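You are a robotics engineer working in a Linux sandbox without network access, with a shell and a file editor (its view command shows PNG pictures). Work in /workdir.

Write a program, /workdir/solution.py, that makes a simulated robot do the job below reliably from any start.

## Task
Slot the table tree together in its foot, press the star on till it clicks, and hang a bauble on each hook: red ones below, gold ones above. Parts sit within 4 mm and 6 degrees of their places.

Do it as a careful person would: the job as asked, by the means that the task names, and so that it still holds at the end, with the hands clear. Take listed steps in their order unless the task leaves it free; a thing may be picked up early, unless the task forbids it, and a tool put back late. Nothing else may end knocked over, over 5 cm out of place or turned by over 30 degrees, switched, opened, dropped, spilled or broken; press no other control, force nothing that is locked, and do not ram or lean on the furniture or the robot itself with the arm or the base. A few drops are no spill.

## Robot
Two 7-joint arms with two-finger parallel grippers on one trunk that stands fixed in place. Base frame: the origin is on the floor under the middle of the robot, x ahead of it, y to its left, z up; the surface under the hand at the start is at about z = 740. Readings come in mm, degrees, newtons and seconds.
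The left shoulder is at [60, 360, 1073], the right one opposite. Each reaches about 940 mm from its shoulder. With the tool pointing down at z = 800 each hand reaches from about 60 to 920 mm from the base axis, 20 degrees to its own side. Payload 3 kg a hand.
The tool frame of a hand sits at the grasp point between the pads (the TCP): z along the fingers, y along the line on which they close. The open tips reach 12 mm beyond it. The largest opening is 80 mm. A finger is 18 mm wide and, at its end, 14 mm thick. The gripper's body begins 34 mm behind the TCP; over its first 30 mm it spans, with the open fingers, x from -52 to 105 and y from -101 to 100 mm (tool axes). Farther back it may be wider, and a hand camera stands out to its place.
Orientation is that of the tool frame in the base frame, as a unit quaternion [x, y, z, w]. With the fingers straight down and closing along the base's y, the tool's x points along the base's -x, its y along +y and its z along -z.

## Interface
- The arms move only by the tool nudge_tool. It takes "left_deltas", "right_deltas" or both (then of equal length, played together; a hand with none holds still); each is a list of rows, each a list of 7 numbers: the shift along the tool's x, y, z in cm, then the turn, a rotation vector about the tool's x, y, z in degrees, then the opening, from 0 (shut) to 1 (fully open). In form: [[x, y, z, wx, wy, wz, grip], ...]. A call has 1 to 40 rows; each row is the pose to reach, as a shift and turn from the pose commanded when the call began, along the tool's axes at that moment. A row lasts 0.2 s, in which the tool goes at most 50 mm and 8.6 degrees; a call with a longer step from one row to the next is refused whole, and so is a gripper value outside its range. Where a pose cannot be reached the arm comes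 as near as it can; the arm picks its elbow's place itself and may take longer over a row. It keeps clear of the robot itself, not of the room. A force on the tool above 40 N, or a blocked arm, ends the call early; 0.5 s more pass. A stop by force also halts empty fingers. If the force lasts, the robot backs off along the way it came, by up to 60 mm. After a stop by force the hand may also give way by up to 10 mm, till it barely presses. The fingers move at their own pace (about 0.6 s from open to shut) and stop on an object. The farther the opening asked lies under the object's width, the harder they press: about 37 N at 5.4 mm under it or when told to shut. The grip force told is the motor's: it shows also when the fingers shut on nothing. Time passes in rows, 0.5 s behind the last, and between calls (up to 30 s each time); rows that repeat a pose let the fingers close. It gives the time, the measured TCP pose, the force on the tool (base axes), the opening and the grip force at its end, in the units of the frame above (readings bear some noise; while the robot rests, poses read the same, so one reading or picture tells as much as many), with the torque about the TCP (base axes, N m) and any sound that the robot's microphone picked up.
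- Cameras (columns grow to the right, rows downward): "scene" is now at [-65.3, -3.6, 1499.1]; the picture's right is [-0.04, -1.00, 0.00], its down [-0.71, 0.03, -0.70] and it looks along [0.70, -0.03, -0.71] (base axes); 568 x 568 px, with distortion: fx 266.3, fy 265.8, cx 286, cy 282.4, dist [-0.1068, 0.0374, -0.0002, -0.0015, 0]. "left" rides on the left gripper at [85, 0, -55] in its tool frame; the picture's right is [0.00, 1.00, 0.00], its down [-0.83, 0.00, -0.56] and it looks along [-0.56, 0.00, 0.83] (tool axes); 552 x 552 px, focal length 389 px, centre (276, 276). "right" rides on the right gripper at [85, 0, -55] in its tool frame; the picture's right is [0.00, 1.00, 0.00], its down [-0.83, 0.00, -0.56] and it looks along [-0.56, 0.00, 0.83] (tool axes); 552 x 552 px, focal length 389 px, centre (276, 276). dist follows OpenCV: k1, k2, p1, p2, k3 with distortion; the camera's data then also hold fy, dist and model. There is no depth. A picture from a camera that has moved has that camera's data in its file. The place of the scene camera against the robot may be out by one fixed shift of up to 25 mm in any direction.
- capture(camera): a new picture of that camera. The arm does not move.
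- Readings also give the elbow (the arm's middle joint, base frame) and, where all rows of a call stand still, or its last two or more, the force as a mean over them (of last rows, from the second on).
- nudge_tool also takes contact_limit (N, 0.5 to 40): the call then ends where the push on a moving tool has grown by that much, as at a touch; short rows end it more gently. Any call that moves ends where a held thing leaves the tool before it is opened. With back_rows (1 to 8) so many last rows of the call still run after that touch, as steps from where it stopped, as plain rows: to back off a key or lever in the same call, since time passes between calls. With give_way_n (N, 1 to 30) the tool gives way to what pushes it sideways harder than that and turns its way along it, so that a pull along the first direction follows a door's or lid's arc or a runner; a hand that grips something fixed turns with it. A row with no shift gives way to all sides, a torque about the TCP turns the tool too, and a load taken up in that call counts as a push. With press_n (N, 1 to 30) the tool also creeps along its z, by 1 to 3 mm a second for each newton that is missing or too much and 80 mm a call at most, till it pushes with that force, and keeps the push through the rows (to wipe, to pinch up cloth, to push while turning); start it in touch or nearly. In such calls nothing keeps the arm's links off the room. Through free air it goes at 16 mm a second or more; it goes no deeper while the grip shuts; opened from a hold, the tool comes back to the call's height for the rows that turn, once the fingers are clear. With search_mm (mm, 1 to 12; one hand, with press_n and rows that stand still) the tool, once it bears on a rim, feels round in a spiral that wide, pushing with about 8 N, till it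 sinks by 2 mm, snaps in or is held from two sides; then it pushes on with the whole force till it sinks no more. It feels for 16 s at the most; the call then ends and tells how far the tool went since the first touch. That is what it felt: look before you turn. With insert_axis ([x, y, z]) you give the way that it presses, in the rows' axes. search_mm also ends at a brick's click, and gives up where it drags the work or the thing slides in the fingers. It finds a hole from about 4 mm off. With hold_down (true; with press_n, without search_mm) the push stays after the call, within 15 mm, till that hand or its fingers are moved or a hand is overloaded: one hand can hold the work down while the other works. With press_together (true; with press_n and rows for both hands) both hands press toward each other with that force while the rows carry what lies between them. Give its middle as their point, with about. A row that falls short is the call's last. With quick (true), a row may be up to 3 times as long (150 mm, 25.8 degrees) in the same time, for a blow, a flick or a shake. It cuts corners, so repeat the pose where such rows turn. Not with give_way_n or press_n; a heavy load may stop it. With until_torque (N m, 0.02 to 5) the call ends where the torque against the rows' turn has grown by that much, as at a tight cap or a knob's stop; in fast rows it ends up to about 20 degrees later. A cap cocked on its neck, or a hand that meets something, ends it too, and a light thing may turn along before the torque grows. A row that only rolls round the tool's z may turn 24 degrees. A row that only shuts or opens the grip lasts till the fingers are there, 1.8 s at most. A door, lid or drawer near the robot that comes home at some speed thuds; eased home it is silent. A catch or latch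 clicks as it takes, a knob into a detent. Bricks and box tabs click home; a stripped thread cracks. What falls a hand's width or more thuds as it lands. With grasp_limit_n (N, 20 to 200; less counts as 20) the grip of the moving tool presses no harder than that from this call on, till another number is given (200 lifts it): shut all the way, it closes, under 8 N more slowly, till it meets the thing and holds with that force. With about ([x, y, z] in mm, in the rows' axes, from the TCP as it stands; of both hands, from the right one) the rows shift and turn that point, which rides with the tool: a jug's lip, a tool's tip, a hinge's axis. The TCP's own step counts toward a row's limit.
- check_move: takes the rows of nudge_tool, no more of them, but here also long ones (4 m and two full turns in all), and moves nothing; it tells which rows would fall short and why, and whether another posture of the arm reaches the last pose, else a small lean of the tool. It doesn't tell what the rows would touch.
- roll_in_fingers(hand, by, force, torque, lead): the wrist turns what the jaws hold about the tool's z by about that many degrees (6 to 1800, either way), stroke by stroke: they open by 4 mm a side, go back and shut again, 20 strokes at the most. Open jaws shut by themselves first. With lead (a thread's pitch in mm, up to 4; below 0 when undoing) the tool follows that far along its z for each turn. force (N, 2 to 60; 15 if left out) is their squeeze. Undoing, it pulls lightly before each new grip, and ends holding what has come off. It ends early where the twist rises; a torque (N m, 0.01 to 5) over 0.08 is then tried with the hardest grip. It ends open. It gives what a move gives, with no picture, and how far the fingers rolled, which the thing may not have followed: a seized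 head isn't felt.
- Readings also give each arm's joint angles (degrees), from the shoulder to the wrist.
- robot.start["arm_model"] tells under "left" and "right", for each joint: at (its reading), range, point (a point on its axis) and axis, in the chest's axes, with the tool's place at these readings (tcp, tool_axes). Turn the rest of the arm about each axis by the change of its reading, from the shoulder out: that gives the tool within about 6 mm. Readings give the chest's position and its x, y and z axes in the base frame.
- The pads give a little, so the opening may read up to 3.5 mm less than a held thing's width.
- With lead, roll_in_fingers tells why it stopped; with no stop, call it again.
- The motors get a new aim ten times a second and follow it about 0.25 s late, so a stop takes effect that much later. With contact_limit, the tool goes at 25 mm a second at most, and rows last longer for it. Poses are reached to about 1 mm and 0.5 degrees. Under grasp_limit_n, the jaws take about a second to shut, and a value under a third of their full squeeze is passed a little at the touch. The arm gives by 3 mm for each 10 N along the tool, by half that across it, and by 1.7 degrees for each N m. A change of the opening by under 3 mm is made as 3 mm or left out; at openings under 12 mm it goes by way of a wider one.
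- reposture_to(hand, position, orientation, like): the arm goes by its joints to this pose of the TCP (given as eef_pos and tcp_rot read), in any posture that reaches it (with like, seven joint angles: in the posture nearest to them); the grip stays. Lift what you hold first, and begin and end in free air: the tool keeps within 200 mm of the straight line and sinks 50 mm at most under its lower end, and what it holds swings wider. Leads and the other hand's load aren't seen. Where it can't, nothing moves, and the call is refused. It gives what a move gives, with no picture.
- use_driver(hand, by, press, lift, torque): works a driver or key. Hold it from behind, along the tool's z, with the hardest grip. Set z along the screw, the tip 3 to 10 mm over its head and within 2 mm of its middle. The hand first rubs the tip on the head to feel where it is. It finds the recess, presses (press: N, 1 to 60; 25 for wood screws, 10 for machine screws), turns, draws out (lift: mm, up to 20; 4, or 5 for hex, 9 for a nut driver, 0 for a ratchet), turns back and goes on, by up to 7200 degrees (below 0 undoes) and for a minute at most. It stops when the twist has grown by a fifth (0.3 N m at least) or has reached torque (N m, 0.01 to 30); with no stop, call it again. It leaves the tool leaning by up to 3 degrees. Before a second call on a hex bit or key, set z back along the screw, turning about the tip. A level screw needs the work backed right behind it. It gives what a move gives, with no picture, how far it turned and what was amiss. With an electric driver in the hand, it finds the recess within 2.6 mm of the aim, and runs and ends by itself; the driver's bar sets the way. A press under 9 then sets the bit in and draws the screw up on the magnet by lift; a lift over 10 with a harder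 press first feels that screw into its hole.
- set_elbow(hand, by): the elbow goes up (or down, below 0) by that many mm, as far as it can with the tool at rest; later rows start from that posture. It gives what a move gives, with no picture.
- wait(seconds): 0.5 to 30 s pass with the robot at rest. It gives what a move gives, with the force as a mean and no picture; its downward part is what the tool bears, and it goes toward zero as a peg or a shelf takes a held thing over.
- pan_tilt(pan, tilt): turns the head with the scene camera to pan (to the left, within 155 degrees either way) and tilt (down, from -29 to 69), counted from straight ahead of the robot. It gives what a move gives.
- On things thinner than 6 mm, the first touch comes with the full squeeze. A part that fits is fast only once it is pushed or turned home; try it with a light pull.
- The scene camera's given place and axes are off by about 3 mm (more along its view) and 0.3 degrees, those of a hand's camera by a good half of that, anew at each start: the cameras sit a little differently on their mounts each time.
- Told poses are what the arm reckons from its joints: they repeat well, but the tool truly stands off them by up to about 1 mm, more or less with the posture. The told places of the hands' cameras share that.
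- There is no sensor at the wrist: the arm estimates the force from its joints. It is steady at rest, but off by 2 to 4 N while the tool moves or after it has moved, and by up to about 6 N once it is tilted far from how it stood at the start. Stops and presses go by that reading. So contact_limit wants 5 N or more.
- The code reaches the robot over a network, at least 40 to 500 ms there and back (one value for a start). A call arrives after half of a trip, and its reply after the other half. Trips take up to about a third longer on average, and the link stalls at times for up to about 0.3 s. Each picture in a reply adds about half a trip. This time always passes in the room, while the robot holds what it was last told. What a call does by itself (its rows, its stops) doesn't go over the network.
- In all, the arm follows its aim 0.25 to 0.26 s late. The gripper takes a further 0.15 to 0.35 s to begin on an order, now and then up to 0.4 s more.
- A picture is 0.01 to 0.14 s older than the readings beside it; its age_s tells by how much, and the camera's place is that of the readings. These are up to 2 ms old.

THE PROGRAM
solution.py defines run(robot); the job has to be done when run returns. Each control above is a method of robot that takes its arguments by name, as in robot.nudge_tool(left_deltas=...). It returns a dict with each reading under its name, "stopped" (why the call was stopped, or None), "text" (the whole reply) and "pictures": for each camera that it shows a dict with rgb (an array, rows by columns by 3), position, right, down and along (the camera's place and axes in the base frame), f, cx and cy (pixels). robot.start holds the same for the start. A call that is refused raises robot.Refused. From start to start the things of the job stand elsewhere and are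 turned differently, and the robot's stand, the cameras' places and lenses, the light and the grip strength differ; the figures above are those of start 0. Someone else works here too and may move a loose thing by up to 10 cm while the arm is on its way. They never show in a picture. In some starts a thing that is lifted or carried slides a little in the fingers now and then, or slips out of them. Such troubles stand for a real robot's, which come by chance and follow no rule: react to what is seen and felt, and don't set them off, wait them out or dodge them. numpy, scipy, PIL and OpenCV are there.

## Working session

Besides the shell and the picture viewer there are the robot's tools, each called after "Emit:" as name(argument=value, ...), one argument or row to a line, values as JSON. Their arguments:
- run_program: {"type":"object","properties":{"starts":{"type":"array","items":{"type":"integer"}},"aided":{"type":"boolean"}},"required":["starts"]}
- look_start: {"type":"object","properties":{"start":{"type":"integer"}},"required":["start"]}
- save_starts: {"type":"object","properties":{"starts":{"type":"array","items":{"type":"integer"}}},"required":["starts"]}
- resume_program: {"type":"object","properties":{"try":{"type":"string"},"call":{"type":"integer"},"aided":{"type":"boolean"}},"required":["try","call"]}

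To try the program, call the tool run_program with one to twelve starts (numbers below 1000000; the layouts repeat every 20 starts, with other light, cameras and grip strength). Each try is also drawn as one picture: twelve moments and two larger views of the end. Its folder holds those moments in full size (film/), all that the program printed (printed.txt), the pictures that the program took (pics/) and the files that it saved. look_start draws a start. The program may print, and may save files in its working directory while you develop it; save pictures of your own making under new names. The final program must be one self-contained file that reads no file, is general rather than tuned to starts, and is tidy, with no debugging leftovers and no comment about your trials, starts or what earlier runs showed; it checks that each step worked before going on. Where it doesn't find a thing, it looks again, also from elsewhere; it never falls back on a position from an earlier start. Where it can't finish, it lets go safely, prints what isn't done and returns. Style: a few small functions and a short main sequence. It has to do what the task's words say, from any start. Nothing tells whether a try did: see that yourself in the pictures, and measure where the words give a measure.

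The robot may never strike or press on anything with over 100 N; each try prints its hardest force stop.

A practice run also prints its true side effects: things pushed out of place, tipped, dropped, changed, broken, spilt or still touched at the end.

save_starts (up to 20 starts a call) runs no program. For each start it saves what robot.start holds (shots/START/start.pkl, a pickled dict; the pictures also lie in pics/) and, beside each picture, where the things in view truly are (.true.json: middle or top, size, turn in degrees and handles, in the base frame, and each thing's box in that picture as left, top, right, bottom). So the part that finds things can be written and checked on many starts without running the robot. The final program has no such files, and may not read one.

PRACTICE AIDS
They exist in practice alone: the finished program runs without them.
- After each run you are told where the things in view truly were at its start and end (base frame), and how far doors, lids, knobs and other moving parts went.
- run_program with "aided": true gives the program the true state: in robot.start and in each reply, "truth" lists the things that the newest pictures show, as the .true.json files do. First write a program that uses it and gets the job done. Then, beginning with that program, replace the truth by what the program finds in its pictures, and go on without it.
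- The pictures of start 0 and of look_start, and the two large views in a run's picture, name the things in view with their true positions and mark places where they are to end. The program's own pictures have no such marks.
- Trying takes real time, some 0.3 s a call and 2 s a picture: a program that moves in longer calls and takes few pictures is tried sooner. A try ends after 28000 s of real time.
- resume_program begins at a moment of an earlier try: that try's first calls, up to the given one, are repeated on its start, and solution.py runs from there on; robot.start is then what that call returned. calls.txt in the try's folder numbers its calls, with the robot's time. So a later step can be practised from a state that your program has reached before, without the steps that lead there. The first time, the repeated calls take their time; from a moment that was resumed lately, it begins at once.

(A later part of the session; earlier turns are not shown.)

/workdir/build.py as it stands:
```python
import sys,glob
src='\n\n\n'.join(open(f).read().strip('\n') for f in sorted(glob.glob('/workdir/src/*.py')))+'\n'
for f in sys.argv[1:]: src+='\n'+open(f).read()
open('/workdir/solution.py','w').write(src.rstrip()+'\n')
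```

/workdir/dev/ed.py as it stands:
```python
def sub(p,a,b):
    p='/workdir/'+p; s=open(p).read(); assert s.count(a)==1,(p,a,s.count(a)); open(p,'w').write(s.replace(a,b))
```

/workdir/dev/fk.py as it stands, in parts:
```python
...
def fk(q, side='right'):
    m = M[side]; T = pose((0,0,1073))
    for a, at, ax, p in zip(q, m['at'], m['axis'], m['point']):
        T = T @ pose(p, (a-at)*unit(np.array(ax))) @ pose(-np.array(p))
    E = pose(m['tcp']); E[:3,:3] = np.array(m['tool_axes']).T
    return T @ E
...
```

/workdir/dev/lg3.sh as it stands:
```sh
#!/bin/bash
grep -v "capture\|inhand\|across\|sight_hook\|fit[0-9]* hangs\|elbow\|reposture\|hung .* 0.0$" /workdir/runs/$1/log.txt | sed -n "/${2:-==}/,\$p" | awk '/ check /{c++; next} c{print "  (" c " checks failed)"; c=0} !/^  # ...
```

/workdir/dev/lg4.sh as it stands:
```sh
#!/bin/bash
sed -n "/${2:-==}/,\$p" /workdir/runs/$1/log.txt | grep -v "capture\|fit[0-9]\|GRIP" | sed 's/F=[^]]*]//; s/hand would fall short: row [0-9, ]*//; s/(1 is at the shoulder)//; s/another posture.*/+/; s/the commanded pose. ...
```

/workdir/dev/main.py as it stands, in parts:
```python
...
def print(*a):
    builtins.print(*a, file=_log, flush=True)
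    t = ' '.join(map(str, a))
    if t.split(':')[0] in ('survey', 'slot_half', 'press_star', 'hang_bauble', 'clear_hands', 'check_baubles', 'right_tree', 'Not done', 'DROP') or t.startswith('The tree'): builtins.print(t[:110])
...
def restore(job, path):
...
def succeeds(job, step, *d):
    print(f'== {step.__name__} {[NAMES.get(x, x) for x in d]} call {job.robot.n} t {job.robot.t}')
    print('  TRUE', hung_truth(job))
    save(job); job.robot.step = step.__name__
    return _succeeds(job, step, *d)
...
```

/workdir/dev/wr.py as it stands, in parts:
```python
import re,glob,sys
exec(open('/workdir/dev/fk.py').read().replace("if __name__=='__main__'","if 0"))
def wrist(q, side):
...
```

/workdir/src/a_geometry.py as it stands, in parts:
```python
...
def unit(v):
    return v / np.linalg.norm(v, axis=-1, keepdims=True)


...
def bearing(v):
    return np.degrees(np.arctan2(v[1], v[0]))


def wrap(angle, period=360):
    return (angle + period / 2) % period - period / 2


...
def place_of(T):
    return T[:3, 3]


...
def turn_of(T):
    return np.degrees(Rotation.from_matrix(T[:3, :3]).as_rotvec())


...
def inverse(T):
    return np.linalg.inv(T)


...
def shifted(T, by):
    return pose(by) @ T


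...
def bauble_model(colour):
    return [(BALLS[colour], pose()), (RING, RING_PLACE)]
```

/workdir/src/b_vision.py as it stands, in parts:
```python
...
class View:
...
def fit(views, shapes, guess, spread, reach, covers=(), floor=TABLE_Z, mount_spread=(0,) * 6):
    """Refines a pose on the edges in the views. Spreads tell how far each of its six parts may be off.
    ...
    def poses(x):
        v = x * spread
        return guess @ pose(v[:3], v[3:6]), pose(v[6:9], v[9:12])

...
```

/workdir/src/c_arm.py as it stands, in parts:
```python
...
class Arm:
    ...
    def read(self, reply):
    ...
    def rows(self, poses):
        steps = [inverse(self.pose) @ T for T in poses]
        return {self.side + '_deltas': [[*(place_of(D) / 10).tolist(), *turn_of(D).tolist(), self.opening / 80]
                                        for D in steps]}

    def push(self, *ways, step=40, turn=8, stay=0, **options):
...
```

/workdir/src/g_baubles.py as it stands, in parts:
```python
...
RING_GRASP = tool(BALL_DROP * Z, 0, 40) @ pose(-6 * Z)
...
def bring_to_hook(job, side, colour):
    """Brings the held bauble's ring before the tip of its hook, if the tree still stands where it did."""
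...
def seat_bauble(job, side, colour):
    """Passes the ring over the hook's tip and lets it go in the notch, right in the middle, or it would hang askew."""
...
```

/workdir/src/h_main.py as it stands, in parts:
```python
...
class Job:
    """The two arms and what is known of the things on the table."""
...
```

```bash
cd /workdir && n=$(grep -n "held thing left" runs/102_start1003/log.txt | head -1 | cut -d: -f1); sed -n "$((n-22)),$((n+62))p" runs/102_start1003/log.txt | grep -v "capture\|fit[0-9]" | sed 's/F=[^]]*]//; s/hand would fall short: row [0-9, ]*//; s/(1 is at the shoulder)//; s/\.[0-9]\([] ,]\)/\1/g; s/  */ /g' | cut -c1-150; sed -n 470,480p runs/102_start1003/calls.txt | cut -c1-250
```

```text
 OFF far gold 2 None
 #244 t=368 r 12 p=[336, -131, 958] w=79 q=[94, -42, -59, 160, -48, 54, 72] 
 #247 t=371 r 13 p=[388, -219, 958] w=79 q=[90, -65, -71, 158, -64, 70, 9] 
 #248 elbow right 374 [24, -25, -2, 163, 2, 38, -39] None
 spot_baubles r[422. -45. 768.]y61t1 r[ 444. -127. 768.]y-119t0 g[473. -75. 769.]y-119t0 g[ 415. -178. 768.]y54t2 g[393. -97. 769.]y-118t1
 #251 t=381 r 12 p=[393, -177, 868] w=79 q=[13, -4, 16, 162, -2, 20, 32] 
 #254 t=384 r 11 p=[402, -196, 869] w=79 q=[19, -5, 7, 162, 8, 19, -36] 
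 spot_baubles r[ 444. -125. 767.]y61t0 r[422. -44. 767.]y60t1 g[392. -96. 767.]y60t0 g[ 415. -177. 767.]y-120t0 g[474. -73. 767.]y-119t1
 #256 elbow right 392 [-53, -48, 90, 156, 74, 52, -80] None
 #258 t=394 r 9 p=[419, -188, 841] w=34 q=[-58, -46, 100, 162, 138, 48, -112] 
 #260 t=395 r 3 p=[412, -180, 829] w=34 q=[-65, -48, 100, 162, 128, 64, -126] 
 #261 t=398 r 8 {'contact_limit': 10} p=[413, -180, 795] w=34 q=[-72, -50, 109, 159, 133, 66, -129] 
 #262 GRIP right w=18 t=399 p=[413, -180, 795]
 #262 t=399 r 4 p=[413, -180, 795] w=18 q=[-72, -50, 109, 159, 133, 66, -129] 
 #263 t=401 r 5 p=[413, -181, 840] w=0 q=[-62, -47, 97, 162, 125, 63, -125] stopped in row 4 (right hand): the held thing left the tool; the commanded
hang_bauble: stopped in row 4 (right hand): the held thing left the tool; the commanded pose is now the measured one
 #265 t=404 r 4 p=[413, -181, 840] w=34 q=[-62, -47, 97, 162, 126, 63, -125] 
 #266 t=405 r 3 p=[403, -197, 863] w=34 q=[-57, -47, 89, 166, 120, 64, -124] 
 #268 t=409 r 15 p=[370, -309, 1050] w=34 q=[-49, -78, 51, 162, 55, 82, -35] 
 #270 t=412 r 11 p=[488, -19, 1080] w=34 q=[-64, -62, 76, 113, 59, 91, -21] 
 #271 elbow right 413 [-52, -12, 86, 117, 13, 64, 9] None
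 #272 elbow right 415 [-46, -4, 83, 118, 5, 63, 15] None
 #273 reposture right 417 [-10, -0, 48, 117, 0, 62, 18] None
 #275 t=420 r 11 p=[369, -309, 1050] w=34 q=[-10, -52, 20, 166, 19, 56, -5] 
 #277 t=424 r 12 p=[628, -118, 1021] w=79 q=[0, 9, 22, 121, 16, 35, -48] 
 #280 t=427 r 11 p=[574, 11, 1022] w=79 q=[24, 11, 15, 116, -26, 39, 59] 
 fit_halves 0.83 four [752 4 746] yaw 27 tilt [-0 0] two [752 4 746] yaw -62 tilt [-0 -0]
 OFF far gold 2 None
 #283 t=430 r 12 p=[335, -131, 958] w=79 q=[29, -25, 13, 163, 6, 38, 33] 
 #286 t=434 r 13 p=[388, -218, 959] w=79 q=[34, -25, -12, 163, -5, 39, -33] 
 spot_baubles r[ 445. -125. 766.]y-119t0 r[423. -43. 766.]y60t1 g[475. -73. 766.]y59t0 g[393. -96. 766.]y61t0 g[ 416. -178. 766.]y142t27
 #289 t=440 r 10 p=[372, -99, 867] w=79 q=[33, 0, 7, 157, -5, 20, 34] 
 #292 t=443 r 11 p=[383, -116, 867] w=79 q=[33, -1, 4, 158, 6, 20, -35] 
 spot_baubles r[ 445. -125. 767.]y61t0 r[422. -43. 767.]y61t1 g[ 415. -178. 766.]y65t18 g[393. -96. 766.]y60t0 g[475. -73. 766.]y-120t1
 #294 elbow right 451 [-49, -24, 94, 154, 53, 32, -68] None
 #296 t=453 r 9 p=[373, -114, 840] w=33 q=[-50, -33, 104, 157, 149, 29, -120] 
 #298 t=455 r 3 p=[390, -99, 828] w=33 q=[-60, -34, 107, 156, 133, 44, -127] 
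 #299 t=457 r 8 {'contact_limit': 10} p=[391, -98, 794] w=33 q=[-66, -40, 115, 154, 139, 49, -128] 
 #300 GRIP right w=18 t=459 p=[391, -98, 794]
 #300 t=459 r 4 p=[391, -98, 794] w=18 q=[-66, -40, 115, 154, 139, 49, -128] 
 #301 t=460 r 5 p=[390, -98, 854] w=18 q=[-53, -30, 99, 156, 128, 40, -125] 
 #303 t=463 r 10 p=[645, -48, 889] w=18 q=[-91, -52, 120, 114, 111, 25, -73] 
 #305 t=465 r 4 p=[680, -33, 879] w=18 q=[-97, -57, 122, 106, 107, 25, -68] 
 #306 t=466 r 6 p=[695, -25, 879] w=18 q=[-98, -59, 123, 103, 105, 26, -65] 
 #308 t=468 r 4 p=[695, -24, 874] w=18 q=[-99, -60, 123, 102, 106, 25, -65] 
 #309 t=469 r 2 p=[695, -24, 875] w=18 q=[-99, -60, 123, 102, 106, 25, -65] 
 #310 t=470 r 2 p=[695, -23, 875] w=18 q=[-98, -60, 123, 102, 106, 25, -65] 
 #311 t=471 r 2 p=[695, -23, 874] w=18 q=[-98, -60, 123, 102, 106, 25, -65] 
 #312 t=472 r 2 p=[695, -23, 874] w=18 q=[-99, -60, 123, 102, 106, 26, -66] 
 #313 t=474 r 4 p=[695, -23, 874] w=31 q=[-99, -60, 123, 102, 106, 26, -66] 
 #314 t=475 r 6 p=[633, -55, 905] w=31 q=[-89, -49, 119, 117, 109, 24, -74] 
 #316 t=478 r 11 p=[627, -120, 1020] w=79 q=[-88, -31, 102, 118, 58, 53, -74] 
 #317 elbow right 480 [-109, -13, 129, 120, 36, 40, -62] None
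 #320 t=483 r 11 p=[573, 12, 1019] w=79 q=[-78, -27, 112, 117, 18, 37, 29] 
 #321 elbow right 485 [-124, -12, 161, 117, -16, 37, 52] None
 fit_halves 0.76 four [752 4 748] yaw 27 tilt [-0. 0] two [753 4 748] yaw -63 tilt [ 0 -0]
 OFF far gold 2 [ 0 -0 -0]
470 673.2 s nudge_tool
471 674.1 s set_elbow
472 674.9 s set_elbow
473 675.8 s nudge_tool
474 676.7 s set_elbow
475 677.6 s set_elbow
476 678.4 s nudge_tool
477 680.0 s wait
478 680.1 s check_move
479 682.0 s nudge_tool
480 682.1 s check_move
```

```bash
cd /workdir && n=$(grep -n "does not untwist" runs/102_start1003/log.txt | head -1 | cut -d: -f1); sed -n "$((n-42)),$((n+24))p" runs/102_start1003/log.txt | grep -v "capture\|fit[0-9]" | sed 's/F=[^]]*]//; s/hand would fall short: row [0-9, ]*//; s/(1 is at the shoulder)//; s/\.[0-9]\([] ,]\)/\1/g; s/  */ /g' | cut -c1-150; echo ...; n=$(grep -n "does not untwist" runs/102_start1003/log.txt | tail -1 | cut -d: -f1); sed -n "$((n-2)),$((n+12))p" runs/102_start1003/log.txt | sed 's/F=[^]]*]//; s/\.[0-9]\([] ,]\)/\1/g; s/  */ /g' | cut -c1-150; grep -i "refus" runs/102_start1003/calls.txt | head -3; cat dev/fk.py
```

```text
 fit_halves 0.77 four [751 4 748. ] yaw -60 tilt [ 0 -0. ] two [751 4 747] yaw -152 tilt [ 0 -0]
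 OFF left gold 2 None
 #399 t=593 r 12 p=[336, -131, 960] w=79 q=[-92, 37, 127, 160, -42, 50, 67] 
 #400 elbow right 594 [-122, 26, 160, 162, -17, 40, 49] None
 #403 t=597 r 13 p=[388, -219, 958] w=79 q=[-101, 45, 118, 160, -48, 53, -2] 
 #404 elbow right 599 [-135, 27, 155, 163, -14, 39, -27] None
 spot_baubles r[424. -43. 768.]y60t0 g[ 416. -178. 768.]y-18t20 g[476. -73. 768.]y-121t0
 #407 t=605 r 12 p=[397, -178, 867] w=79 q=[-113, 5, 139, 161, -14, 20, 41] 
 #410 t=608 r 11 p=[406, -196, 867] w=79 q=[-99, 7, 121, 161, -11, 20, -23] 
 spot_baubles r[422. -43. 768.]y58t0 g[474. -73. 768.]y-120t0 g[ 415. -177. 768.]y60t17
 #413 t=616 r 27 p=[435, -169, 850] w=33 q=[-100, -22, 128, 135, 18, 57, -208] 
 #415 t=617 r 3 p=[415, -182, 831] w=33 q=[-125, -14, 155, 142, -4, 48, -209] 
 #416 t=620 r 9 {'contact_limit': 10} p=[415, -181, 795] w=33 q=[-127, -20, 158, 141, -1, 43, -210] 
 #417 GRIP right w=18 t=622 p=[415, -181, 796]
 #417 t=622 r 4 p=[415, -181, 796] w=18 q=[-130, -19, 160, 141, -3, 43, -209] 
 #418 t=623 r 5 p=[415, -181, 855] w=18 q=[-120, -10, 150, 141, -4, 52, -208] 
 #419 check right (row 27: joint 3, 7 at its end ; short by 5 mm and 180 degrees; another posture of the arm reaches the
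 #420 check right (row 31: joint 3, 7 at its end ; short by 3 mm and 170 degrees; another posture of the arm reaches the last pose)
 #421 t=626 r 11 p=[489, -19, 1080] w=18 q=[-103, -19, 138, 95, 6, 93, -209] 
 #422 elbow right 627 [-126, -15, 164, 96, -1, 93, -203] None
 #423 elbow right 628 [-126, -15, 164, 96, -1, 93, -203] None
 #424 t=630 r 4 p=[489, -20, 1080] w=18 q=[-122, -33, 154, 73, 5, 119, -209] 
 #425 elbow right 631 [-122, -33, 154, 73, 5, 119, -209] None
 #426 elbow right 632 [-122, -33, 154, 73, 5, 119, -209] None
 #427 t=633 r 4 p=[489, -20, 1080] w=18 q=[-133, -55, 160, 39, 7, 150, -209] 
 #428 elbow right 634 [-133, -55, 160, 39, 7, 150, -209] None
 #429 elbow right 635 [-133, -55, 160, 39, 7, 150, -209] None
 #430 t=636 r 4 p=[489, -20, 1080] w=18 q=[-135, -60, 161, 30, 9, 156, -208] 
 #431 elbow right 637 [-135, -60, 161, 30, 9, 156, -208] None
 #432 elbow right 637 [-135, -60, 161, 30, 9, 156, -208] None
 #433 t=638 r 4 p=[488, -20, 1079] w=18 q=[-135, -62, 161, 28, 9, 157, -207] 
 #434 elbow right 639 [-135, -62, 161, 28, 9, 157, -207] None
 #435 elbow right 640 [-135, -62, 161, 28, 9, 157, -207] None
 #436 t=641 r 4 p=[488, -21, 1079] w=18 q=[-136, -62, 161, 28, 9, 157, -208] 
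hang_bauble: the right arm does not untwist
 #438 check right (row 27: joint 2, 7 at its end ; short by 3 mm and 106 degrees; another posture of the arm reaches the
 #439 t=645 r 11 p=[460, -84, 1073] w=18 q=[-131, -36, 162, 75, 0, 136, -210] 
 #440 check right (row 27: joint 3, 7 at its end ; short by 2 mm and 177 degrees; another posture of the arm reaches the last pose)
 #441 t=646 r 4 p=[488, -21, 1079] w=18 q=[-136, -62, 163, 27, 8, 157, -206] 
 #442 elbow right 647 [-136, -62, 163, 27, 8, 157, -206] None
 #443 elbow right 648 [-136, -62, 163, 27, 8, 157, -206] None
 #444 t=649 r 4 p=[488, -21, 1079] w=18 q=[-136, -62, 163, 27, 8, 157, -206] 
 #445 elbow right 650 [-136, -61, 164, 29, 7, 157, -206] None
 #446 elbow right 651 [-136, -61, 164, 29, 7, 157, -206] None
 #447 t=652 r 4 p=[488, -21, 1079] w=18 q=[-136, -61, 164, 29, 7, 157, -206] 
 #448 elbow right 653 [-136, -61, 164, 29, 7, 157, -206] None
 #449 elbow right 653 [-136, -61, 164, 29, 7, 157, -206] None
 #450 t=654 r 4 p=[487, -21, 1079] w=18 q=[-136, -61, 164, 28, 7, 157, -206] 
 #451 elbow right 655 [-136, -61, 164, 28, 7, 157, -206] None
 #452 elbow right 656 [-136, -61, 164, 28, 7, 157, -206] None
 #453 t=657 r 4 p=[486, -21, 1078] w=18 q=[-137, -62, 165, 27, 7, 158, -206] 
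 #454 elbow right 658 [-137, -62, 165, 27, 7, 158, -206] None
 #455 elbow right 659 [-137, -62, 165, 27, 7, 158, -206] None
 #456 t=660 r 4 p=[487, -23, 1078] w=18 q=[-137, -62, 165, 28, 7, 158, -206] 
hang_bauble: the right arm does not untwist
 #458 check right (row 27: joint 2, 7 at its end ; short by 3 mm and 106 degrees; another posture of the arm reaches the
 #459 t=663 r 11 p=[445, -117, 1068] w=18 q=[-132, -30, 164, 85, -2, 132, -209] 
 #460 check right (row 28: joint 3, 7 at its end ; short by 2 mm and 171 degrees; another posture of the arm reaches the last pose)
 #461 t=665 r 5 p=[487, -25, 1079] w=18 q=[-135, -61, 160, 30, 9, 157, -206] 
...
 #1095 elbow right 1280 [-140, -54, 163, 84, -6, 179, -209] None
 #1096 t=1280 r 4 p=[428, -163, 1064] w=18 q=[-140, -54, 163, 84, -6, 179, -209] 
check_baubles: the right arm does not untwist
 #1098 check right hand would fall short: row 33, 34, 35, 36 (row 33: joint 2, 6 at its end (1 is at the shoulder); short by 2 mm and 96 degrees; anot
 #1099 t=1284 r 7 p=[368, -310, 1049] w=18 q=[-149, -41, 164, 113, -17, 160, -209] 
 #1101 t=1292 r 35 p=[491, -20, 1080] w=18 q=[-70, -77, 70, 111, 70, 104, -26] 
 #1102 elbow right 1294 [-54, -12, 88, 117, 13, 64, 9] None
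 #1103 elbow right 1295 [-51, -3, 88, 117, 3, 63, 16] None
 #1104 reposture right 1298 [-17, -0, 56, 117, 0, 62, 17] None
 #1106 t=1301 r 11 p=[369, -309, 1051] w=18 q=[-13, -53, 23, 166, 22, 57, -8] 
 #1107 check right hand would fall short: row 27, 28, 29, 30, 31 (row 27: joint 2, 7 at its end (1 is at the shoulder); short by 3 mm and 28 degrees; 
 #1109 t=1304 r 11 p=[490, -21, 1079] w=18 q=[-18, 0, 56, 117, 0, 63, 18] 
 #1110 elbow right 1305 [-18, 0, 56, 117, 0, 63, 18] None
 #1111 elbow right 1305 [-18, 0, 56, 117, 0, 63, 18] None
 #1112 reposture right 1307 [-18, -0, 56, 117, 0, 63, 18] None
import pickle, numpy as np, sys
sys.path.insert(0,'/workdir')
exec(open('/workdir/src/a_geometry.py').read())
S = pickle.load(open('/workdir/shots/0/start.pkl','rb'))
M = S['arm_model']
if __name__=='__main__':
    import pprint; pprint.pprint(M['right'], width=200); print([k for k in S if 'chest' in k], M.keys())
def fk(q, side='right'):
    m = M[side]; T = pose((0,0,1073))
    for a, at, ax, p in zip(q, m['at'], m['axis'], m['point']):
        T = T @ pose(p, (a-at)*unit(np.array(ax))) @ pose(-np.array(p))
    E = pose(m['tcp']); E[:3,:3] = np.array(m['tool_axes']).T
    return T @ E
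def dev(a, b):
    a, b = np.array(a,float), np.array(b,float)
    P = np.array([place_of(fk(a+(b-a)*s)) for s in np.linspace(0,1,41)])
    u = P[-1]-P[0]; t = np.clip((P-P[0])@u/(u@u+1e-9),0,1)
    return np.linalg.norm(P-P[0]-t[:,None]*u,axis=1).max().round(), (min(P[0,2],P[-1,2])-P[:,2].min()).round()
```

```bash
cd /workdir && grep "^  #\(41[2-9]\|420\|438\|440\|1098\|1107\) " runs/102_start1003/log.txt | cut -c1-260; cat > /tmp/t.py <<'EOF'
exec(open('/workdir/dev/fk.py').read().replace("__name__=='__main__'","0"))
for q in ([-100, -22, 128, 135, 18, 57, -208],[-125, -14, 155, 142, -4, 48, -209],[-120, -10, 150, 141, -4, 52, -208],[-103, -19, 138, 95, 6, 93, -209]):
    T=fk(q); print(place_of(T).round(), 'roll', wrap(bearing(T[:3,1])-90-75), T[:3,2].round(2), T[:3,1].round(2))
EOF
python /tmp/t.py
```

```text
  #413 t=616.4 r 27  p=[435.1, -169.7, 850.3] F=[-1.0, -0.2, 0.3] w=33.7 q=[-100, -22, 128, 135, 18, 57, -208] 
  #414 capture {'camera': 'right'}
  #415 t=617.8 r 3  p=[415.0, -182.0, 831.1] F=[-0.3, 1.4, -0.7] w=33.7 q=[-125, -14, 155, 142, -4, 48, -209] 
  #416 t=620.1 r 9 {'contact_limit': 10} p=[415.2, -181.7, 795.8] F=[0.1, 1.8, 1.1] w=33.7 q=[-127, -20, 158, 141, -1, 43, -210] 
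  #417 GRIP right w=18.9 t=622.0 p=[415.2, -181.8, 796.0]
  #417 t=622.0 r 4  p=[415.2, -181.8, 796.0] F=[0.4, 1.2, 1.3] w=18.9 q=[-130, -19, 160, 141, -3, 43, -209] 
  #418 t=623.5 r 5  p=[415.3, -181.7, 855.8] F=[0.7, 0.3, -0.4] w=18.9 q=[-120, -10, 150, 141, -4, 52, -208] 
  #419 check right hand would fall short: row 27, 28, 29, 30, 31, 32, 33, 34, 35, 36 (row 27: joint 3, 7 at its end (1 is at the shoulder); short by 5.0 mm and 180.0 degrees; another posture of the arm reaches the
  #420 check right hand would fall short: row 31, 32, 33, 34, 35, 36, 37 (row 31: joint 3, 7 at its end (1 is at the shoulder); short by 3.0 mm and 170.0 degrees; another posture of the arm reaches the last pose)
  #438 check right hand would fall short: row 27, 28, 29, 30, 31, 32, 33, 34, 35, 36 (row 27: joint 2, 7 at its end (1 is at the shoulder); short by 3.0 mm and 106.0 degrees; another posture of the arm reaches the
  #440 check right hand would fall short: row 27, 28, 29, 30, 31, 32, 33 (row 27: joint 3, 7 at its end (1 is at the shoulder); short by 2.0 mm and 177.0 degrees; another posture of the arm reaches the last pose)
  #1098 check right hand would fall short: row 33, 34, 35, 36 (row 33: joint 2, 6 at its end (1 is at the shoulder); short by 2.0 mm and 96.0 degrees; another posture of the arm reaches the last pose)
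  #1107 check right hand would fall short: row 27, 28, 29, 30, 31 (row 27: joint 2, 7 at its end (1 is at the shoulder); short by 3.0 mm and 28.0 degrees; another posture of the arm reaches the last pose)
[ 436. -174.  850.] roll 145.36960168805905 [-0.34 -0.21 -0.92] [ 0.65 -0.76 -0.07]
[ 412. -189.  828.] roll 165.85371765996058 [-0.26 -0.32 -0.91] [ 0.87 -0.49 -0.07]
[ 418. -180.  860.] roll 164.71531446019304 [-0.25 -0.3  -0.92] [ 0.86 -0.5  -0.07]
[ 488.  -12. 1080.] roll 166.38125370701187 [-0.25 -0.3  -0.92] [ 0.88 -0.48 -0.08]
```

```bash
cd /workdir && cat > /tmp/e.py <<'EOF'
exec(open('/workdir/dev/ed.py').read())
sub('src/c_arm.py', """        steps = [inverse(self.pose) @ T for T in poses]
        return {self.side + '_deltas': [[*(place_of(D) / 10).tolist(), *turn_of(D).tolist(), self.opening / 80]
                                        for D in steps]}
""", '''        """The rows for these poses. Their rotation vectors grow on past half a turn."""
        rows, last = [], 0 * Z
        for D in inverse(self.pose) @ np.array(poses):
            turn = turn_of(D)
            last = turn - 360 * unit(turn) if np.linalg.norm(turn - last) > 180 else turn
            rows.append([*(place_of(D) / 10).tolist(), *last.tolist(), self.opening / 80])
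        return {self.side + '_deltas': rows}
''')
EOF
python /tmp/e.py; ls runs/102_start1003/*.pkl; cat > /tmp/res.py <<'EOT'
def _run(robot):
    import glob
    n = max(k for k in (int(f.split('state')[-1][:-4]) for f in glob.glob('/workdir/runs/102_start1003/state*.pkl')) if k < 418)
    job = Job(robot); restore(job, f'/workdir/runs/102_start1003/state{n}.pkl')
    arm = job.right; arm.opening = 0
    arm.held, arm.load = inverse(RING_GRASP), bauble_model('gold'); arm.source = shifted(arm.pose @ arm.held, -60 * Z)
    robot.step = 'x'
    bring_to_hook(job, 'left', 'gold'); seat_bauble(job, 'left', 'gold')
    succeeds(job, hang_bauble, 'left', 'gold')
    succeeds(job, clear_hands)
EOT
python build.py dev/log.py dev/main.py /tmp/res.py
```

```text
runs/102_start1003/state0.pkl
runs/102_start1003/state1056.pkl
runs/102_start1003/state1127.pkl
runs/102_start1003/state1202.pkl
runs/102_start1003/state1357.pkl
runs/102_start1003/state138.pkl
runs/102_start1003/state1405.pkl
runs/102_start1003/state1411.pkl
runs/102_start1003/state1422.pkl
runs/102_start1003/state175.pkl
runs/102_start1003/state234.pkl
runs/102_start1003/state322.pkl
runs/102_start1003/state391.pkl
runs/102_start1003/state40.pkl
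runs/102_start1003/state576.pkl
runs/102_start1003/state736.pkl
runs/102_start1003/state85.pkl
runs/102_start1003/state896.pkl
```

Emit:
resume_program(
  try="102_start1003",
  call=418,
)

```text
start 1003: the program ran to its end; ended at 651 s after 18 calls; force stops 0; side effects: none; picture: runs/103_start1003/film.png
truly, at the start (base frame, mm): tree foot middle [754.0, 6.0, 750.0], turned -130.0 degrees; four-hook tree half middle [846.0, 214.0, 844.0], turned -116.0 degrees; two-hook tree half middle [784.0, 268.0, 850.0], turned -116.0 degrees; hanging bauble middle [422.0, -43.0, 776.0], turned -119.0 degrees; hanging bauble middle [445.0, -125.0, 776.0], turned -119.0 degrees; hanging bauble middle [393.0, -95.0, 776.0], turned -119.0 degrees; hanging bauble middle [474.0, -73.0, 776.0], turned -119.0 degrees; hanging bauble middle [363.0, -148.0, 776.0], turned -119.0 degrees; hanging bauble middle [415.0, -177.0, 776.0], turned -119.0 degrees; tree star middle [497.0, -155.0, 785.0], turned 151.0 degrees; bauble board middle [445.0, -125.0, 751.0], turned -119.0 degrees
truly, at the end (base frame, mm): tree foot middle [751.0, 6.0, 750.0], turned -61.0 degrees; four-hook tree half middle [751.0, 6.0, 846.0], turned -61.0 degrees; two-hook tree half middle [742.0, 1.0, 852.0], turned -152.0 degrees; hanging bauble middle [422.0, -43.0, 776.0], turned -119.0 degrees; hanging bauble middle [684.0, -31.0, 795.0], turned -151.0 degrees; hanging bauble middle [721.0, 59.0, 855.0], turned 119.0 degrees; hanging bauble middle [474.0, -73.0, 776.0], turned -119.0 degrees; hanging bauble middle [714.0, 72.0, 795.0], turned 119.0 degrees; hanging bauble middle [695.0, -24.0, 855.0], turned 31.0 degrees; tree star middle [751.0, 6.0, 975.0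], turned 146.0 degrees; bauble board middle [445.0, -125.0, 751.0], turned -119.0 degrees
```

```bash
cd /workdir && head -12 runs/103_start1003/log.txt | cut -c1-200; dev/lg3.sh 102_start1008 "== press_star" 130 | sed -n 1,75p
```

```text
  #2 GRIP right w=18.9 t=631.0 p=[643.0, -51.3, 891.1]
  #2 t=631.0 r 33  p=[643.0, -51.3, 891.1] F=[1.9, -1.0, -0.4] w=18.9 q=[-107, -38, 139, 113, 108, 13, -84] 
  #3 capture {'camera': 'right'}
  fit1 note_ring light n=1 share=0.80 [645.7 -49.1 886.6] yaw 28.2 tilt [0.6 5.7]
  fit2 bring_to_hook green n=1 share=0.97 [750.8   6.1 747.8] yaw -60.8 tilt [ 0.2 -0. ]
  #4 t=632.6 r 4  p=[676.8, -34.7, 882.3] F=[1.3, -1.6, 0.5] w=18.9 q=[-109, -45, 139, 106, 103, 14, -77] 
  #5 t=634.4 r 6  p=[693.5, -26.1, 882.1] F=[1.3, -0.3, -1.3] w=18.9 q=[-111, -47, 140, 102, 98, 14, -72] 
  #6 capture {'camera': 'right'}
  fit3 note_ring light n=1 share=0.84 [695.6 -24.3 877.7] yaw 28.1 tilt [0.1 6.2]
  fit4 seat_bauble light n=1 share=0.58 [695.2 -23.7 878.4] yaw -151.8 tilt [0. 0.]
  #7 t=636.0 r 4  p=[693.0, -26.0, 877.9] F=[0.5, 1.3, -1.9] w=18.9 q=[-111, -48, 140, 102, 100, 14, -74] 
  #8 t=637.8 r 4  p=[692.9, -26.0, 877.9] F=[0.6, 1.3, -1.9] w=31.8 q=[-111, -48, 140, 102, 100, 14, -74] 
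== press_star [] call 136 t 229.1
 TRUE []
 tree 0.92 [713 -28 746] -128.7
 fit11 interlock green n=2 share=0.92 [713 -28 746] yaw -128 tilt [ 0 -0]
 fit12 find_star gold n=2 share=0.66 [ 469 -138 757] yaw -131 tilt [-0. -0]
 fit13 take gold n=1 share=0.67 [ 469 -139 756] yaw 48 tilt [0. 0]
 #154 GRIP right w=8 t=255 p=[469, -139, 793]
 #155 t=257 r 5 p=[468, -139, 852] w=0 stopped in row 5 (right hand): the held thing left the tool; 
press_star: stopped in row 5 (right hand): the held thing left the tool; 
 tree 0.91 [713. -28 746] -128.6
 fit14 interlock green n=2 share=0.93 [713 -28 746] yaw -128 tilt [ 0 -0]
 fit15 find_star gold n=2 share=0.02 [ 465 -139 755] yaw -135 tilt [0 0]
 fit16 find_star gold n=2 share=0.03 [715 -30. 950. ] yaw -11 tilt [0 0. ]
 r[ 341. -100. 765.]y48t0 r[422. -13. 767.]y124t87 r[427. -97. 765.]y47t0 g[382. -56. 765.]y-132t1 g[468. -52. 765.]y45t1 g[ 387. 
 spot_anyhow 0.75 [ 467 -154 780] yaw 164 tilt [-95 -0]
 r[427. -96. 764.]y-133t2 g[ 385. -141. 766.]y-141t134 g[468. -52. 764.]y178t76
 r[426. -96. 766.]y130t73 g[ 385. -140. 765.]y176t85 g[382. -57. 767.]y153t62 g[466. -54. 768.]y-66t57
 spot_anyhow 0.74 [ 477 -151 764] yaw 164 tilt [-96. -0.]
 r[ 341. -101. 767.]y-134t0 r[426. -98. 767.]y-132t1 r[423. -13. 767.]y-133t0 g[ 385. -142. 767.]y-137t1 g[382. -57. 767.]y46t1 g[
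 (1 checks failed)
 fit17 take gold n=1 share=0.59 [ 476. -151 764] yaw 164 tilt [-96. -0.]
 #221 GRIP right w=0 t=384 p=[464, -195, 770]
press_star: the grasp missed
 (1 checks failed)
 (1 checks failed)
 tree 0.91 [713. -28 747] -128.6
 fit18 interlock green n=2 share=0.94 [713 -28 746] yaw -128 tilt [ 0. -0]
 fit19 find_star gold n=2 share=0.02 [ 469 -134 756. ] yaw -132 tilt [ 0. -0.]
 fit20 find_star gold n=2 share=0.03 [715 -29 949] yaw -13 tilt [0. 0.]
 r[341. -99. 764.]y-132t0 r[423. -11. 766.]y128t86 r[426. -97. 767.]y-132t1 g[382. -54. 764.]y47t1 g[468. -52. 765.]y49t1 g[ 385. 
 spot_anyhow 0.75 [ 489 -153 782] yaw 111 tilt [-84 0. ]
 r[427. -96. 763.]y47t1 g[ 384. -141. 765.]y-70t16 g[468. -52. 764.]y48t2 g[380. -59. 769.]y-119t15
 r[425. -96. 765.]y-132t1 g[ 384. -140. 765.]y-171t91 g[466. -53. 766.]y-72t62 g[381. -56. 767.]y-20t63
 spot_anyhow 0.71 [ 504. -148 765] yaw 110 tilt [-92 -0. ]
 r[426. -97. 767.]y-133t1 r[ 341. -100. 767.]y-133t1 r[423. -12. 766.]y48t1 g[ 385. -141. 767.]y-136t1 g[467. -53. 767.]y48t1 g[38
 fit21 take gold n=1 share=0.44 [ 504. -148 764] yaw 110 tilt [-92 -0. ]
 #277 GRIP right w=44 t=488 p=[461, -164, 771]
 (1 checks failed)
 #281 t=492 r 12 p=[461, -164, 988] w=11 heard: thud | stopped in row 5 (right hand): the held thing left the tool; 
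press_star: stopped in row 5 (right hand): the held thing left the tool; 
 tree 0.92 [713 -28 747. ] -128.7
 fit22 interlock green n=2 share=0.94 [714 -28 746] yaw -128 tilt [ 0 -0]
 fit23 find_star gold n=2 share=0.00 [ 469 -138 756. ] yaw -133 tilt [0. 0.]
 fit24 find_star gold n=2 share=0.03 [716 -29 949] yaw -10 tilt [0 0. ]
 r[ 341. -100. 765.]y47t0 r[423. -13. 767.]y122t87 r[427. -97. 765.]y-133t0 g[383. -56. 765.]y-130t1 g[468. -53. 766.]y40t0 g[ 386
 spot_anyhow 0.74 [ 651 -203 775] yaw -117 tilt [90 0. ]
 
 
 spot_anyhow 0.77 [ 684 -199 749] yaw 60 tilt [-93 0. ]
 r[426. -98. 767.]y47t1 r[ 341. -101. 767.]y46t0 r[423. -13. 767.]y-132t0 g[467. -54. 767.]y48t1 g[ 385. -142. 767.]y43t2 g[382. -
 fit25 take gold n=1 share=0.71 [ 686 -199 749. ] yaw 60 tilt [-93 0. ]
 #334 GRIP right w=44 t=589 p=[648, -179, 753]
 (1 checks failed)
 fit26 find_star gold n=2 share=0.74 [631 88 748] yaw 90 tilt [-93 0]
 r[426. -98. 767.]y-133t1 r[423. -13. 767.]y47t0 r[ 341. -102. 767.]y-134t1 g[ 385. -142. 767.]y-134t2 g[467. -54. 767.]y48t1 g[38
 fit27 take gold n=1 share=0.72 [631 89 747] yaw 90 tilt [-93 0]
 #367 GRIP right w=44 t=663 p=[585, 87, 755]
 fit28 find_star gold n=2 share=0.78 [596 89 740] yaw -57 tilt [ 0 -0]
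 r[426. -98. 767.]y-132t1 r[ 341. -102. 767.]y46t1 r[423. -14. 767.]y47t0 g[467. -54. 767.]y-133t1 g[ 385. -142. 767.]y47t1 g[382.
 fit29 take gold n=1 share=0.77 [596 89. 740] yaw -57 tilt [ 0 -0]
 #395 GRIP right w=44 t=717 p=[593, 87, 786]
 #399 t=726 r 21 {'contact_limit': 6} p=[553, 10, 786] w=44 touch
 fit30 find_star gold n=2 share=0.66 [553 13. 741] yaw -30 tilt [0 0]
 r[426. -98. 767.]y48t1 r[ 341. -101. 767.]y-134t0 r[423. -13. 766.]y47t1 g[382. -57. 767.]y-133t1 g[467. -54. 766.]y-132t1 g[ 385
 fit31 take gold n=1 share=0.71 [554 13. 740] yaw 149 tilt [-0 -0]
 #420 GRIP right w=8 t=764 p=[553, 12, 776]
 fit32 line_up_star gold n=1 share=0.59 [714 -27 987] yaw -13 tilt [-0 1]
 fit33 sight_peg green n=1 share=0.42 [711 -28 743] yaw -128 tilt [ 0 -0]
 fit34 sight_peg gold n=1 share=1.00 [716 -28 986] yaw -13 tilt [-0 -0]
 fit35 sight_peg green n=1 share=0.64 [709 -31 746] yaw -128 tilt [ 0 -0]
 fit36 sight_peg gold n=1 share=1.00 [714 -27 987] yaw -13 tilt [-0 1]
 fit37 line_up_star gold n=1 share=0.59 [708 -28. 968] yaw -13 tilt [0 1]
 fit38 sight_peg green n=1 share=0.45 [711 -28 743] yaw -128 tilt [ 0 -0]
 fit39 sight_peg gold n=1 share=1.00 [714 -28 966. ] yaw -13 tilt [0 0]
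 fit40 sight_peg green n=1 share=0.68 [709 -31 746] yaw -128 tilt [ 0 -0]
```

```bash
cd /workdir && cat > dev/shares.py <<'EOF'
import sys,glob,re,collections,numpy as np
d=collections.defaultdict(list)
for pat in sys.argv[1:]:
  for f in sorted(glob.glob(f'/workdir/runs/{pat}*/log.txt')):
    k=0
    for l in open(f):
        m=re.match(r'  fit(\d+) (\w+) (\w+) n=(\d) share=([\d.]+)',l)
        if m:
            key=(m[2],m[3],m[4])
            if key[:2]==('sight_peg','green'): key+=('own' if prev=='line_up_star' else 'side',)
            prev=m[2]
            d[key].append((float(m[5]),f.split('/')[-2].replace('_start','/')+':'+m[1]))
for k,v in d.items():
    v.sort()
    if k[0]=='off_notch': v=[x for x in v if x[0]>0.1]
    print(*k,len(v),'med',v[len(v)//2][0],' '.join(f'{a}@{b}' for a,b in v[:5]))
EOF
python dev/shares.py 102 098; dev/lg3.sh 102_start1008 "fit41 " 130 | head -22
```

```text
sharpen_foot white 1 40 med 1.0 0.82@102/1005:3 0.83@098/200:3 0.83@102/1006:3 0.93@102/1002:3 0.96@098/338:3
find_foot white 4 40 med 1.0 0.87@102/1005:4 0.88@098/200:4 0.92@102/1002:4 0.93@102/1006:4 0.96@098/213:4
take green 1 50 med 0.66 0.34@098/213:5 0.55@098/213:8 0.55@102/1005:5 0.55@102/1005:8 0.59@098/415:5
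note_slip green 1 44 med 0.96 0.65@102/1006:10 0.94@098/217:9 0.94@102/1001:10 0.94@102/1001:7 0.94@102/1006:12
sight_foot white 1 20 med 1.0 0.83@102/1005:7 0.95@102/1002:7 0.99@098/200:7 1.0@098/201:8 1.0@098/206:7
interlock green 2 195 med 0.8 0.63@102/1002:68 0.64@102/1007:63 0.64@102/1007:65 0.65@102/1002:66 0.66@102/1005:64
find_star gold 2 31 med 0.66 0.0@102/1008:23 0.0@102/1008:56 0.02@102/1008:15 0.02@102/1008:19 0.03@102/1008:16
take gold 1 167 med 0.69 0.36@098/200:25 0.41@102/1003:26 0.43@098/201:55 0.43@102/1005:68 0.43@102/1006:69
line_up_star gold 1 47 med 0.6 0.53@098/200:17 0.55@102/1005:14 0.55@102/1005:19 0.57@098/213:17 0.57@098/338:19
sight_peg green 1 own 47 med 0.97 0.39@102/1008:53 0.42@102/1008:33 0.42@102/1008:43 0.45@102/1008:38 0.45@102/1008:48
sight_peg gold 1 93 med 1.0 1.0@098/200:14 1.0@098/200:16 1.0@098/200:19 1.0@098/200:21 1.0@098/201:16
sight_peg green 1 side 46 med 0.99 0.62@102/1008:50 0.64@102/1008:35 0.65@102/1008:45 0.68@102/1008:40 0.95@098/200:20
off_notch red 2 60 med 0.93 0.89@098/216:70 0.9@098/201:31 0.9@102/1003:34 0.91@098/206:29 0.91@098/213:59
take red 1 66 med 0.8 0.46@102/1003:83 0.67@102/1002:32 0.69@102/1002:52 0.7@098/201:26 0.71@102/1002:72
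note_ring light 1 242 med 0.82 0.58@098/217:57 0.63@098/216:68 0.64@098/216:38 0.65@098/216:53 0.66@102/1008:76
bring_to_hook green 1 120 med 0.95 0.88@098/335:57 0.89@098/335:64 0.9@098/213:63 0.9@098/216:74 0.9@102/1003:89
seat_bauble light 1 122 med 0.69 0.42@098/335:44 0.45@098/335:51 0.47@098/335:36 0.52@102/1003:55 0.52@102/1009:33
off_notch gold 2 63 med 0.89 0.11@102/1007:77 0.69@098/213:36 0.79@098/216:62 0.8@102/1009:84 0.81@098/338:53
off_notch red 1 62 med 0.9 0.85@102/1003:106 0.85@102/1003:63 0.87@102/1008:132 0.88@098/213:67 0.88@102/1006:88
off_notch gold 1 61 med 0.97 0.62@102/1007:89 0.74@102/1005:90 0.83@102/1002:92 0.86@098/338:72 0.88@102/1005:88
 fit41 sight_peg gold n=1 share=1.00 [708 -28 968] yaw -13 tilt [0 1]
 #433 t=787 r 17 {'contact_limit': 6} p=[709, -26, 994] w=8 touch
 fit42 line_up_star gold n=1 share=0.61 [708 -27 989] yaw -13 tilt [-0 1]
 fit43 sight_peg green n=1 share=0.42 [711 -28 743] yaw -128 tilt [ 0 -0]
 fit44 sight_peg gold n=1 share=1.00 [714 -28 986] yaw -13 tilt [-0 -0]
 fit45 sight_peg green n=1 share=0.65 [709 -31 747. ] yaw -128 tilt [ 0 -0]
 fit46 sight_peg gold n=1 share=1.00 [708 -27 989] yaw -13 tilt [-0 1]
 fit47 line_up_star gold n=1 share=0.60 [708 -27 967] yaw -13 tilt [-0 1]
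 fit48 sight_peg green n=1 share=0.45 [711 -28 743] yaw -128 tilt [ 0 -0]
 fit49 sight_peg gold n=1 share=1.00 [714 -28 965] yaw -13 tilt [-0 -0]
 fit50 sight_peg green n=1 share=0.62 [709 -31 746] yaw -128 tilt [ 0 -0]
 fit51 sight_peg gold n=1 share=1.00 [708 -28 967] yaw -13 tilt [-0 1]
 #442 t=796 r 16 {'contact_limit': 6} p=[709, -27, 994] w=8 touch
 fit52 line_up_star gold n=1 share=0.60 [709. -26 990] yaw -12 tilt [0 1]
 fit53 sight_peg green n=1 share=0.39 [711 -28 743] yaw -128 tilt [ 0 -0]
 fit54 sight_peg gold n=1 share=1.00 [714 -28 987] yaw -12 tilt [0 0]
press_star: the star is not over the peg
 tree 0.92 [707 -31 746] -132.7
 fit55 interlock green n=2 share=0.91 [708 -31 746] yaw -132 tilt [0 0]
 fit56 find_star gold n=2 share=0.00 [ 469 -138 756. ] yaw -133 tilt [0. 0.]
 fit57 find_star gold n=2 share=0.05 [709 -31 950] yaw -9 tilt [ 0. -0.]
 r[ 341. -101. 765.]y48t1 r[423. -13. 766.]y-135t1 r[426. -98. 766.]y46t0 g[383. -56. 765.]y-132t1 g[468. -53. 765.]y49t1 g[ 386. 
```

```bash
cd /workdir && awk '/^  #3(2[89]|3[0-9]|4[0-6]|6[0-9]|7[0-6]|9[0-9]) /' runs/102_start1008/log.txt | grep -v "capture\|GRIP" | sed 's/\.[0-9]\([] ,]\)/\1/g; s/  */ /g; s/hand would fall short: row [0-9, ]*//' | cut -c1-170; grep capture runs/102_start1008/log.txt | awk '{printf "%s ", $1}' | tr -d '#' | tr ' ' '\n' | awk '$1>320 && $1<425' | tr '\n' ' '
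```

```text
 #330 t=582 r 18 p=[633, -166, 810] F=[1, 3, -1] w=61 q=[148, -52, -127, 110, -48, 49, -85] 
 #332 t=584 r 3 p=[648, -179, 787] F=[-1, 4, 0] w=61 q=[147, -58, -126, 104, -52, 53, -105] 
 #333 t=586 r 9 {'contact_limit': 10} p=[648, -179, 753] F=[-1, 2, 2] w=61 q=[150, -60, -130, 103, -54, 50, -104] 
 #334 t=589 r 4 p=[648, -179, 753] F=[0, 3, 2] w=44 q=[150, -60, -130, 103, -54, 50, -104] 
 #335 t=590 r 6 p=[630, -163, 812] F=[1, 4, 0] w=44 q=[146, -54, -124, 108, -51, 53, -102] 
 #336 check right (row 11: joint 1 at its end (1 is at the shoulder); short by 6 mm and 1 degrees; another posture of the arm reaches the last pos
 #338 t=597 r 25 p=[490, -20, 1080] F=[-1, 3, -0] w=44 q=[135, 2, -98, 118, 2, 63, 16] 
 #339 elbow right 598 [135, 2, -98, 118, 2, 63, 16] None
 #340 elbow right 599 [135, 2, -98, 118, 2, 63, 16] None
 #341 reposture right 603 [126, -2, -87, 117, -3, 63, 20] None
 #342 t=612 r 36 p=[589, 88, 794] F=[-1, 3, -1] w=44 q=[61, 53, -27, 84, 33, 55, -158] 
 #343 t=617 r 22 {'contact_limit': 6} p=[588, 88, 753] F=[-0, 4, 2] w=44 q=[59, 58, -25, 82, 33, 53, -158] 
 #344 t=618 r 4 p=[589, 88, 753] F=[-1, 4, 2] w=60 q=[59, 58, -25, 82, 33, 53, -158] 
 #345 t=620 r 3 p=[593, 88, 797] F=[0, 4, -1] w=60 q=[60, 54, -27, 83, 32, 56, -158] 
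 #363 t=656 r 24 p=[542, 103, 795] F=[1, 0, -2] w=61 q=[105, 72, -58, 107, 16, 21, -100] 
 #365 t=658 r 4 p=[584, 89, 789] F=[1, 3, -0] w=61 q=[93, 67, -51, 111, 8, -4, -115] 
 #366 t=661 r 9 {'contact_limit': 10} p=[585, 88, 755] F=[1, 1, 0] w=61 q=[91, 71, -49, 108, 9, -6, -112] 
 #367 t=663 r 4 p=[585, 87, 755] F=[1, 0, 1] w=44 q=[91, 71, -49, 109, 9, -6, -112] 
 #368 t=664 r 5 p=[585, 87, 813] F=[0, -0, -2] w=44 q=[93, 63, -52, 113, 6, -4, -115] 
 #370 t=671 r 31 p=[588, 84, 828] F=[0, 2, -2] w=44 q=[82, 54, -39, 99, 133, 7, -94] 
 #371 t=677 r 22 {'contact_limit': 6} p=[587, 84, 786] F=[0, 3, 2] w=44 q=[83, 60, -40, 96, 138, 9, -94] 
 #372 t=679 r 4 p=[587, 84, 786] F=[-0, 3, 2] w=60 q=[83, 60, -40, 96, 138, 9, -94] 
 #373 t=680 r 3 p=[560, 68, 817] F=[2, 3, -2] w=60 q=[88, 53, -43, 105, 141, 10, -98] 
 #375 t=685 r 17 p=[562, 80, 879] F=[1, 3, -0] w=80 q=[91, 54, -60, 99, 53, 57, 0] 
 #391 t=711 r 17 p=[574, 63, 838] F=[-0, 3, 0] w=61 q=[90, 52, -52, 110, 98, 32, -79] 
 #393 t=712 r 3 p=[593, 88, 822] F=[0, 2, 0] w=61 q=[91, 60, -51, 103, 91, 24, -48] 
 #394 t=715 r 9 {'contact_limit': 10} p=[593, 87, 786] F=[3, 3, -2] w=61 q=[89, 64, -49, 100, 95, 23, -50] 
 #395 t=717 r 4 p=[593, 87, 786] F=[1, 2, -3] w=44 q=[89, 64, -49, 100, 96, 23, -50] 
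 #396 t=718 r 5 p=[593, 87, 846] F=[2, 3, -2] w=44 q=[92, 58, -54, 105, 88, 26, -46] 
 #398 t=721 r 8 p=[552, 11, 827] F=[0, 5, -3] w=44 q=[88, 46, -52, 119, 101, 36, -96] 
 #399 t=726 r 21 {'contact_limit': 6} p=[553, 10, 786] F=[-0, 3, -2] w=44 q=[86, 51, -49, 117, 108, 37, -100] stopped in row 21 (right hand): the force on the tool change
323 326 331 348 351 355 359 364 376 379 383 387 392 405 408 411 414 417 
```

```bash
cd /workdir && python dev/shares.py 097 098 096 095 "102_start100[0-79]" | grep "sight_peg\|line_up"
```

```text
line_up_star gold 1 79 med 0.58 0.13@097/338:58 0.45@097/338:51 0.45@097/338:61 0.46@097/338:16 0.46@097/338:41
sight_peg green 1 own 78 med 0.97 0.88@097/304:18 0.91@097/304:13 0.91@097/324:16 0.93@097/424:13 0.93@098/216:14
sight_peg gold 1 156 med 1.0 0.64@097/324:24 0.64@097/338:20 0.64@097/338:25 0.64@097/338:30 0.64@097/338:35
sight_peg green 1 side 78 med 1.0 0.93@097/304:20 0.93@097/324:18 0.94@096/343:30 0.95@097/324:23 0.95@098/200:20
```

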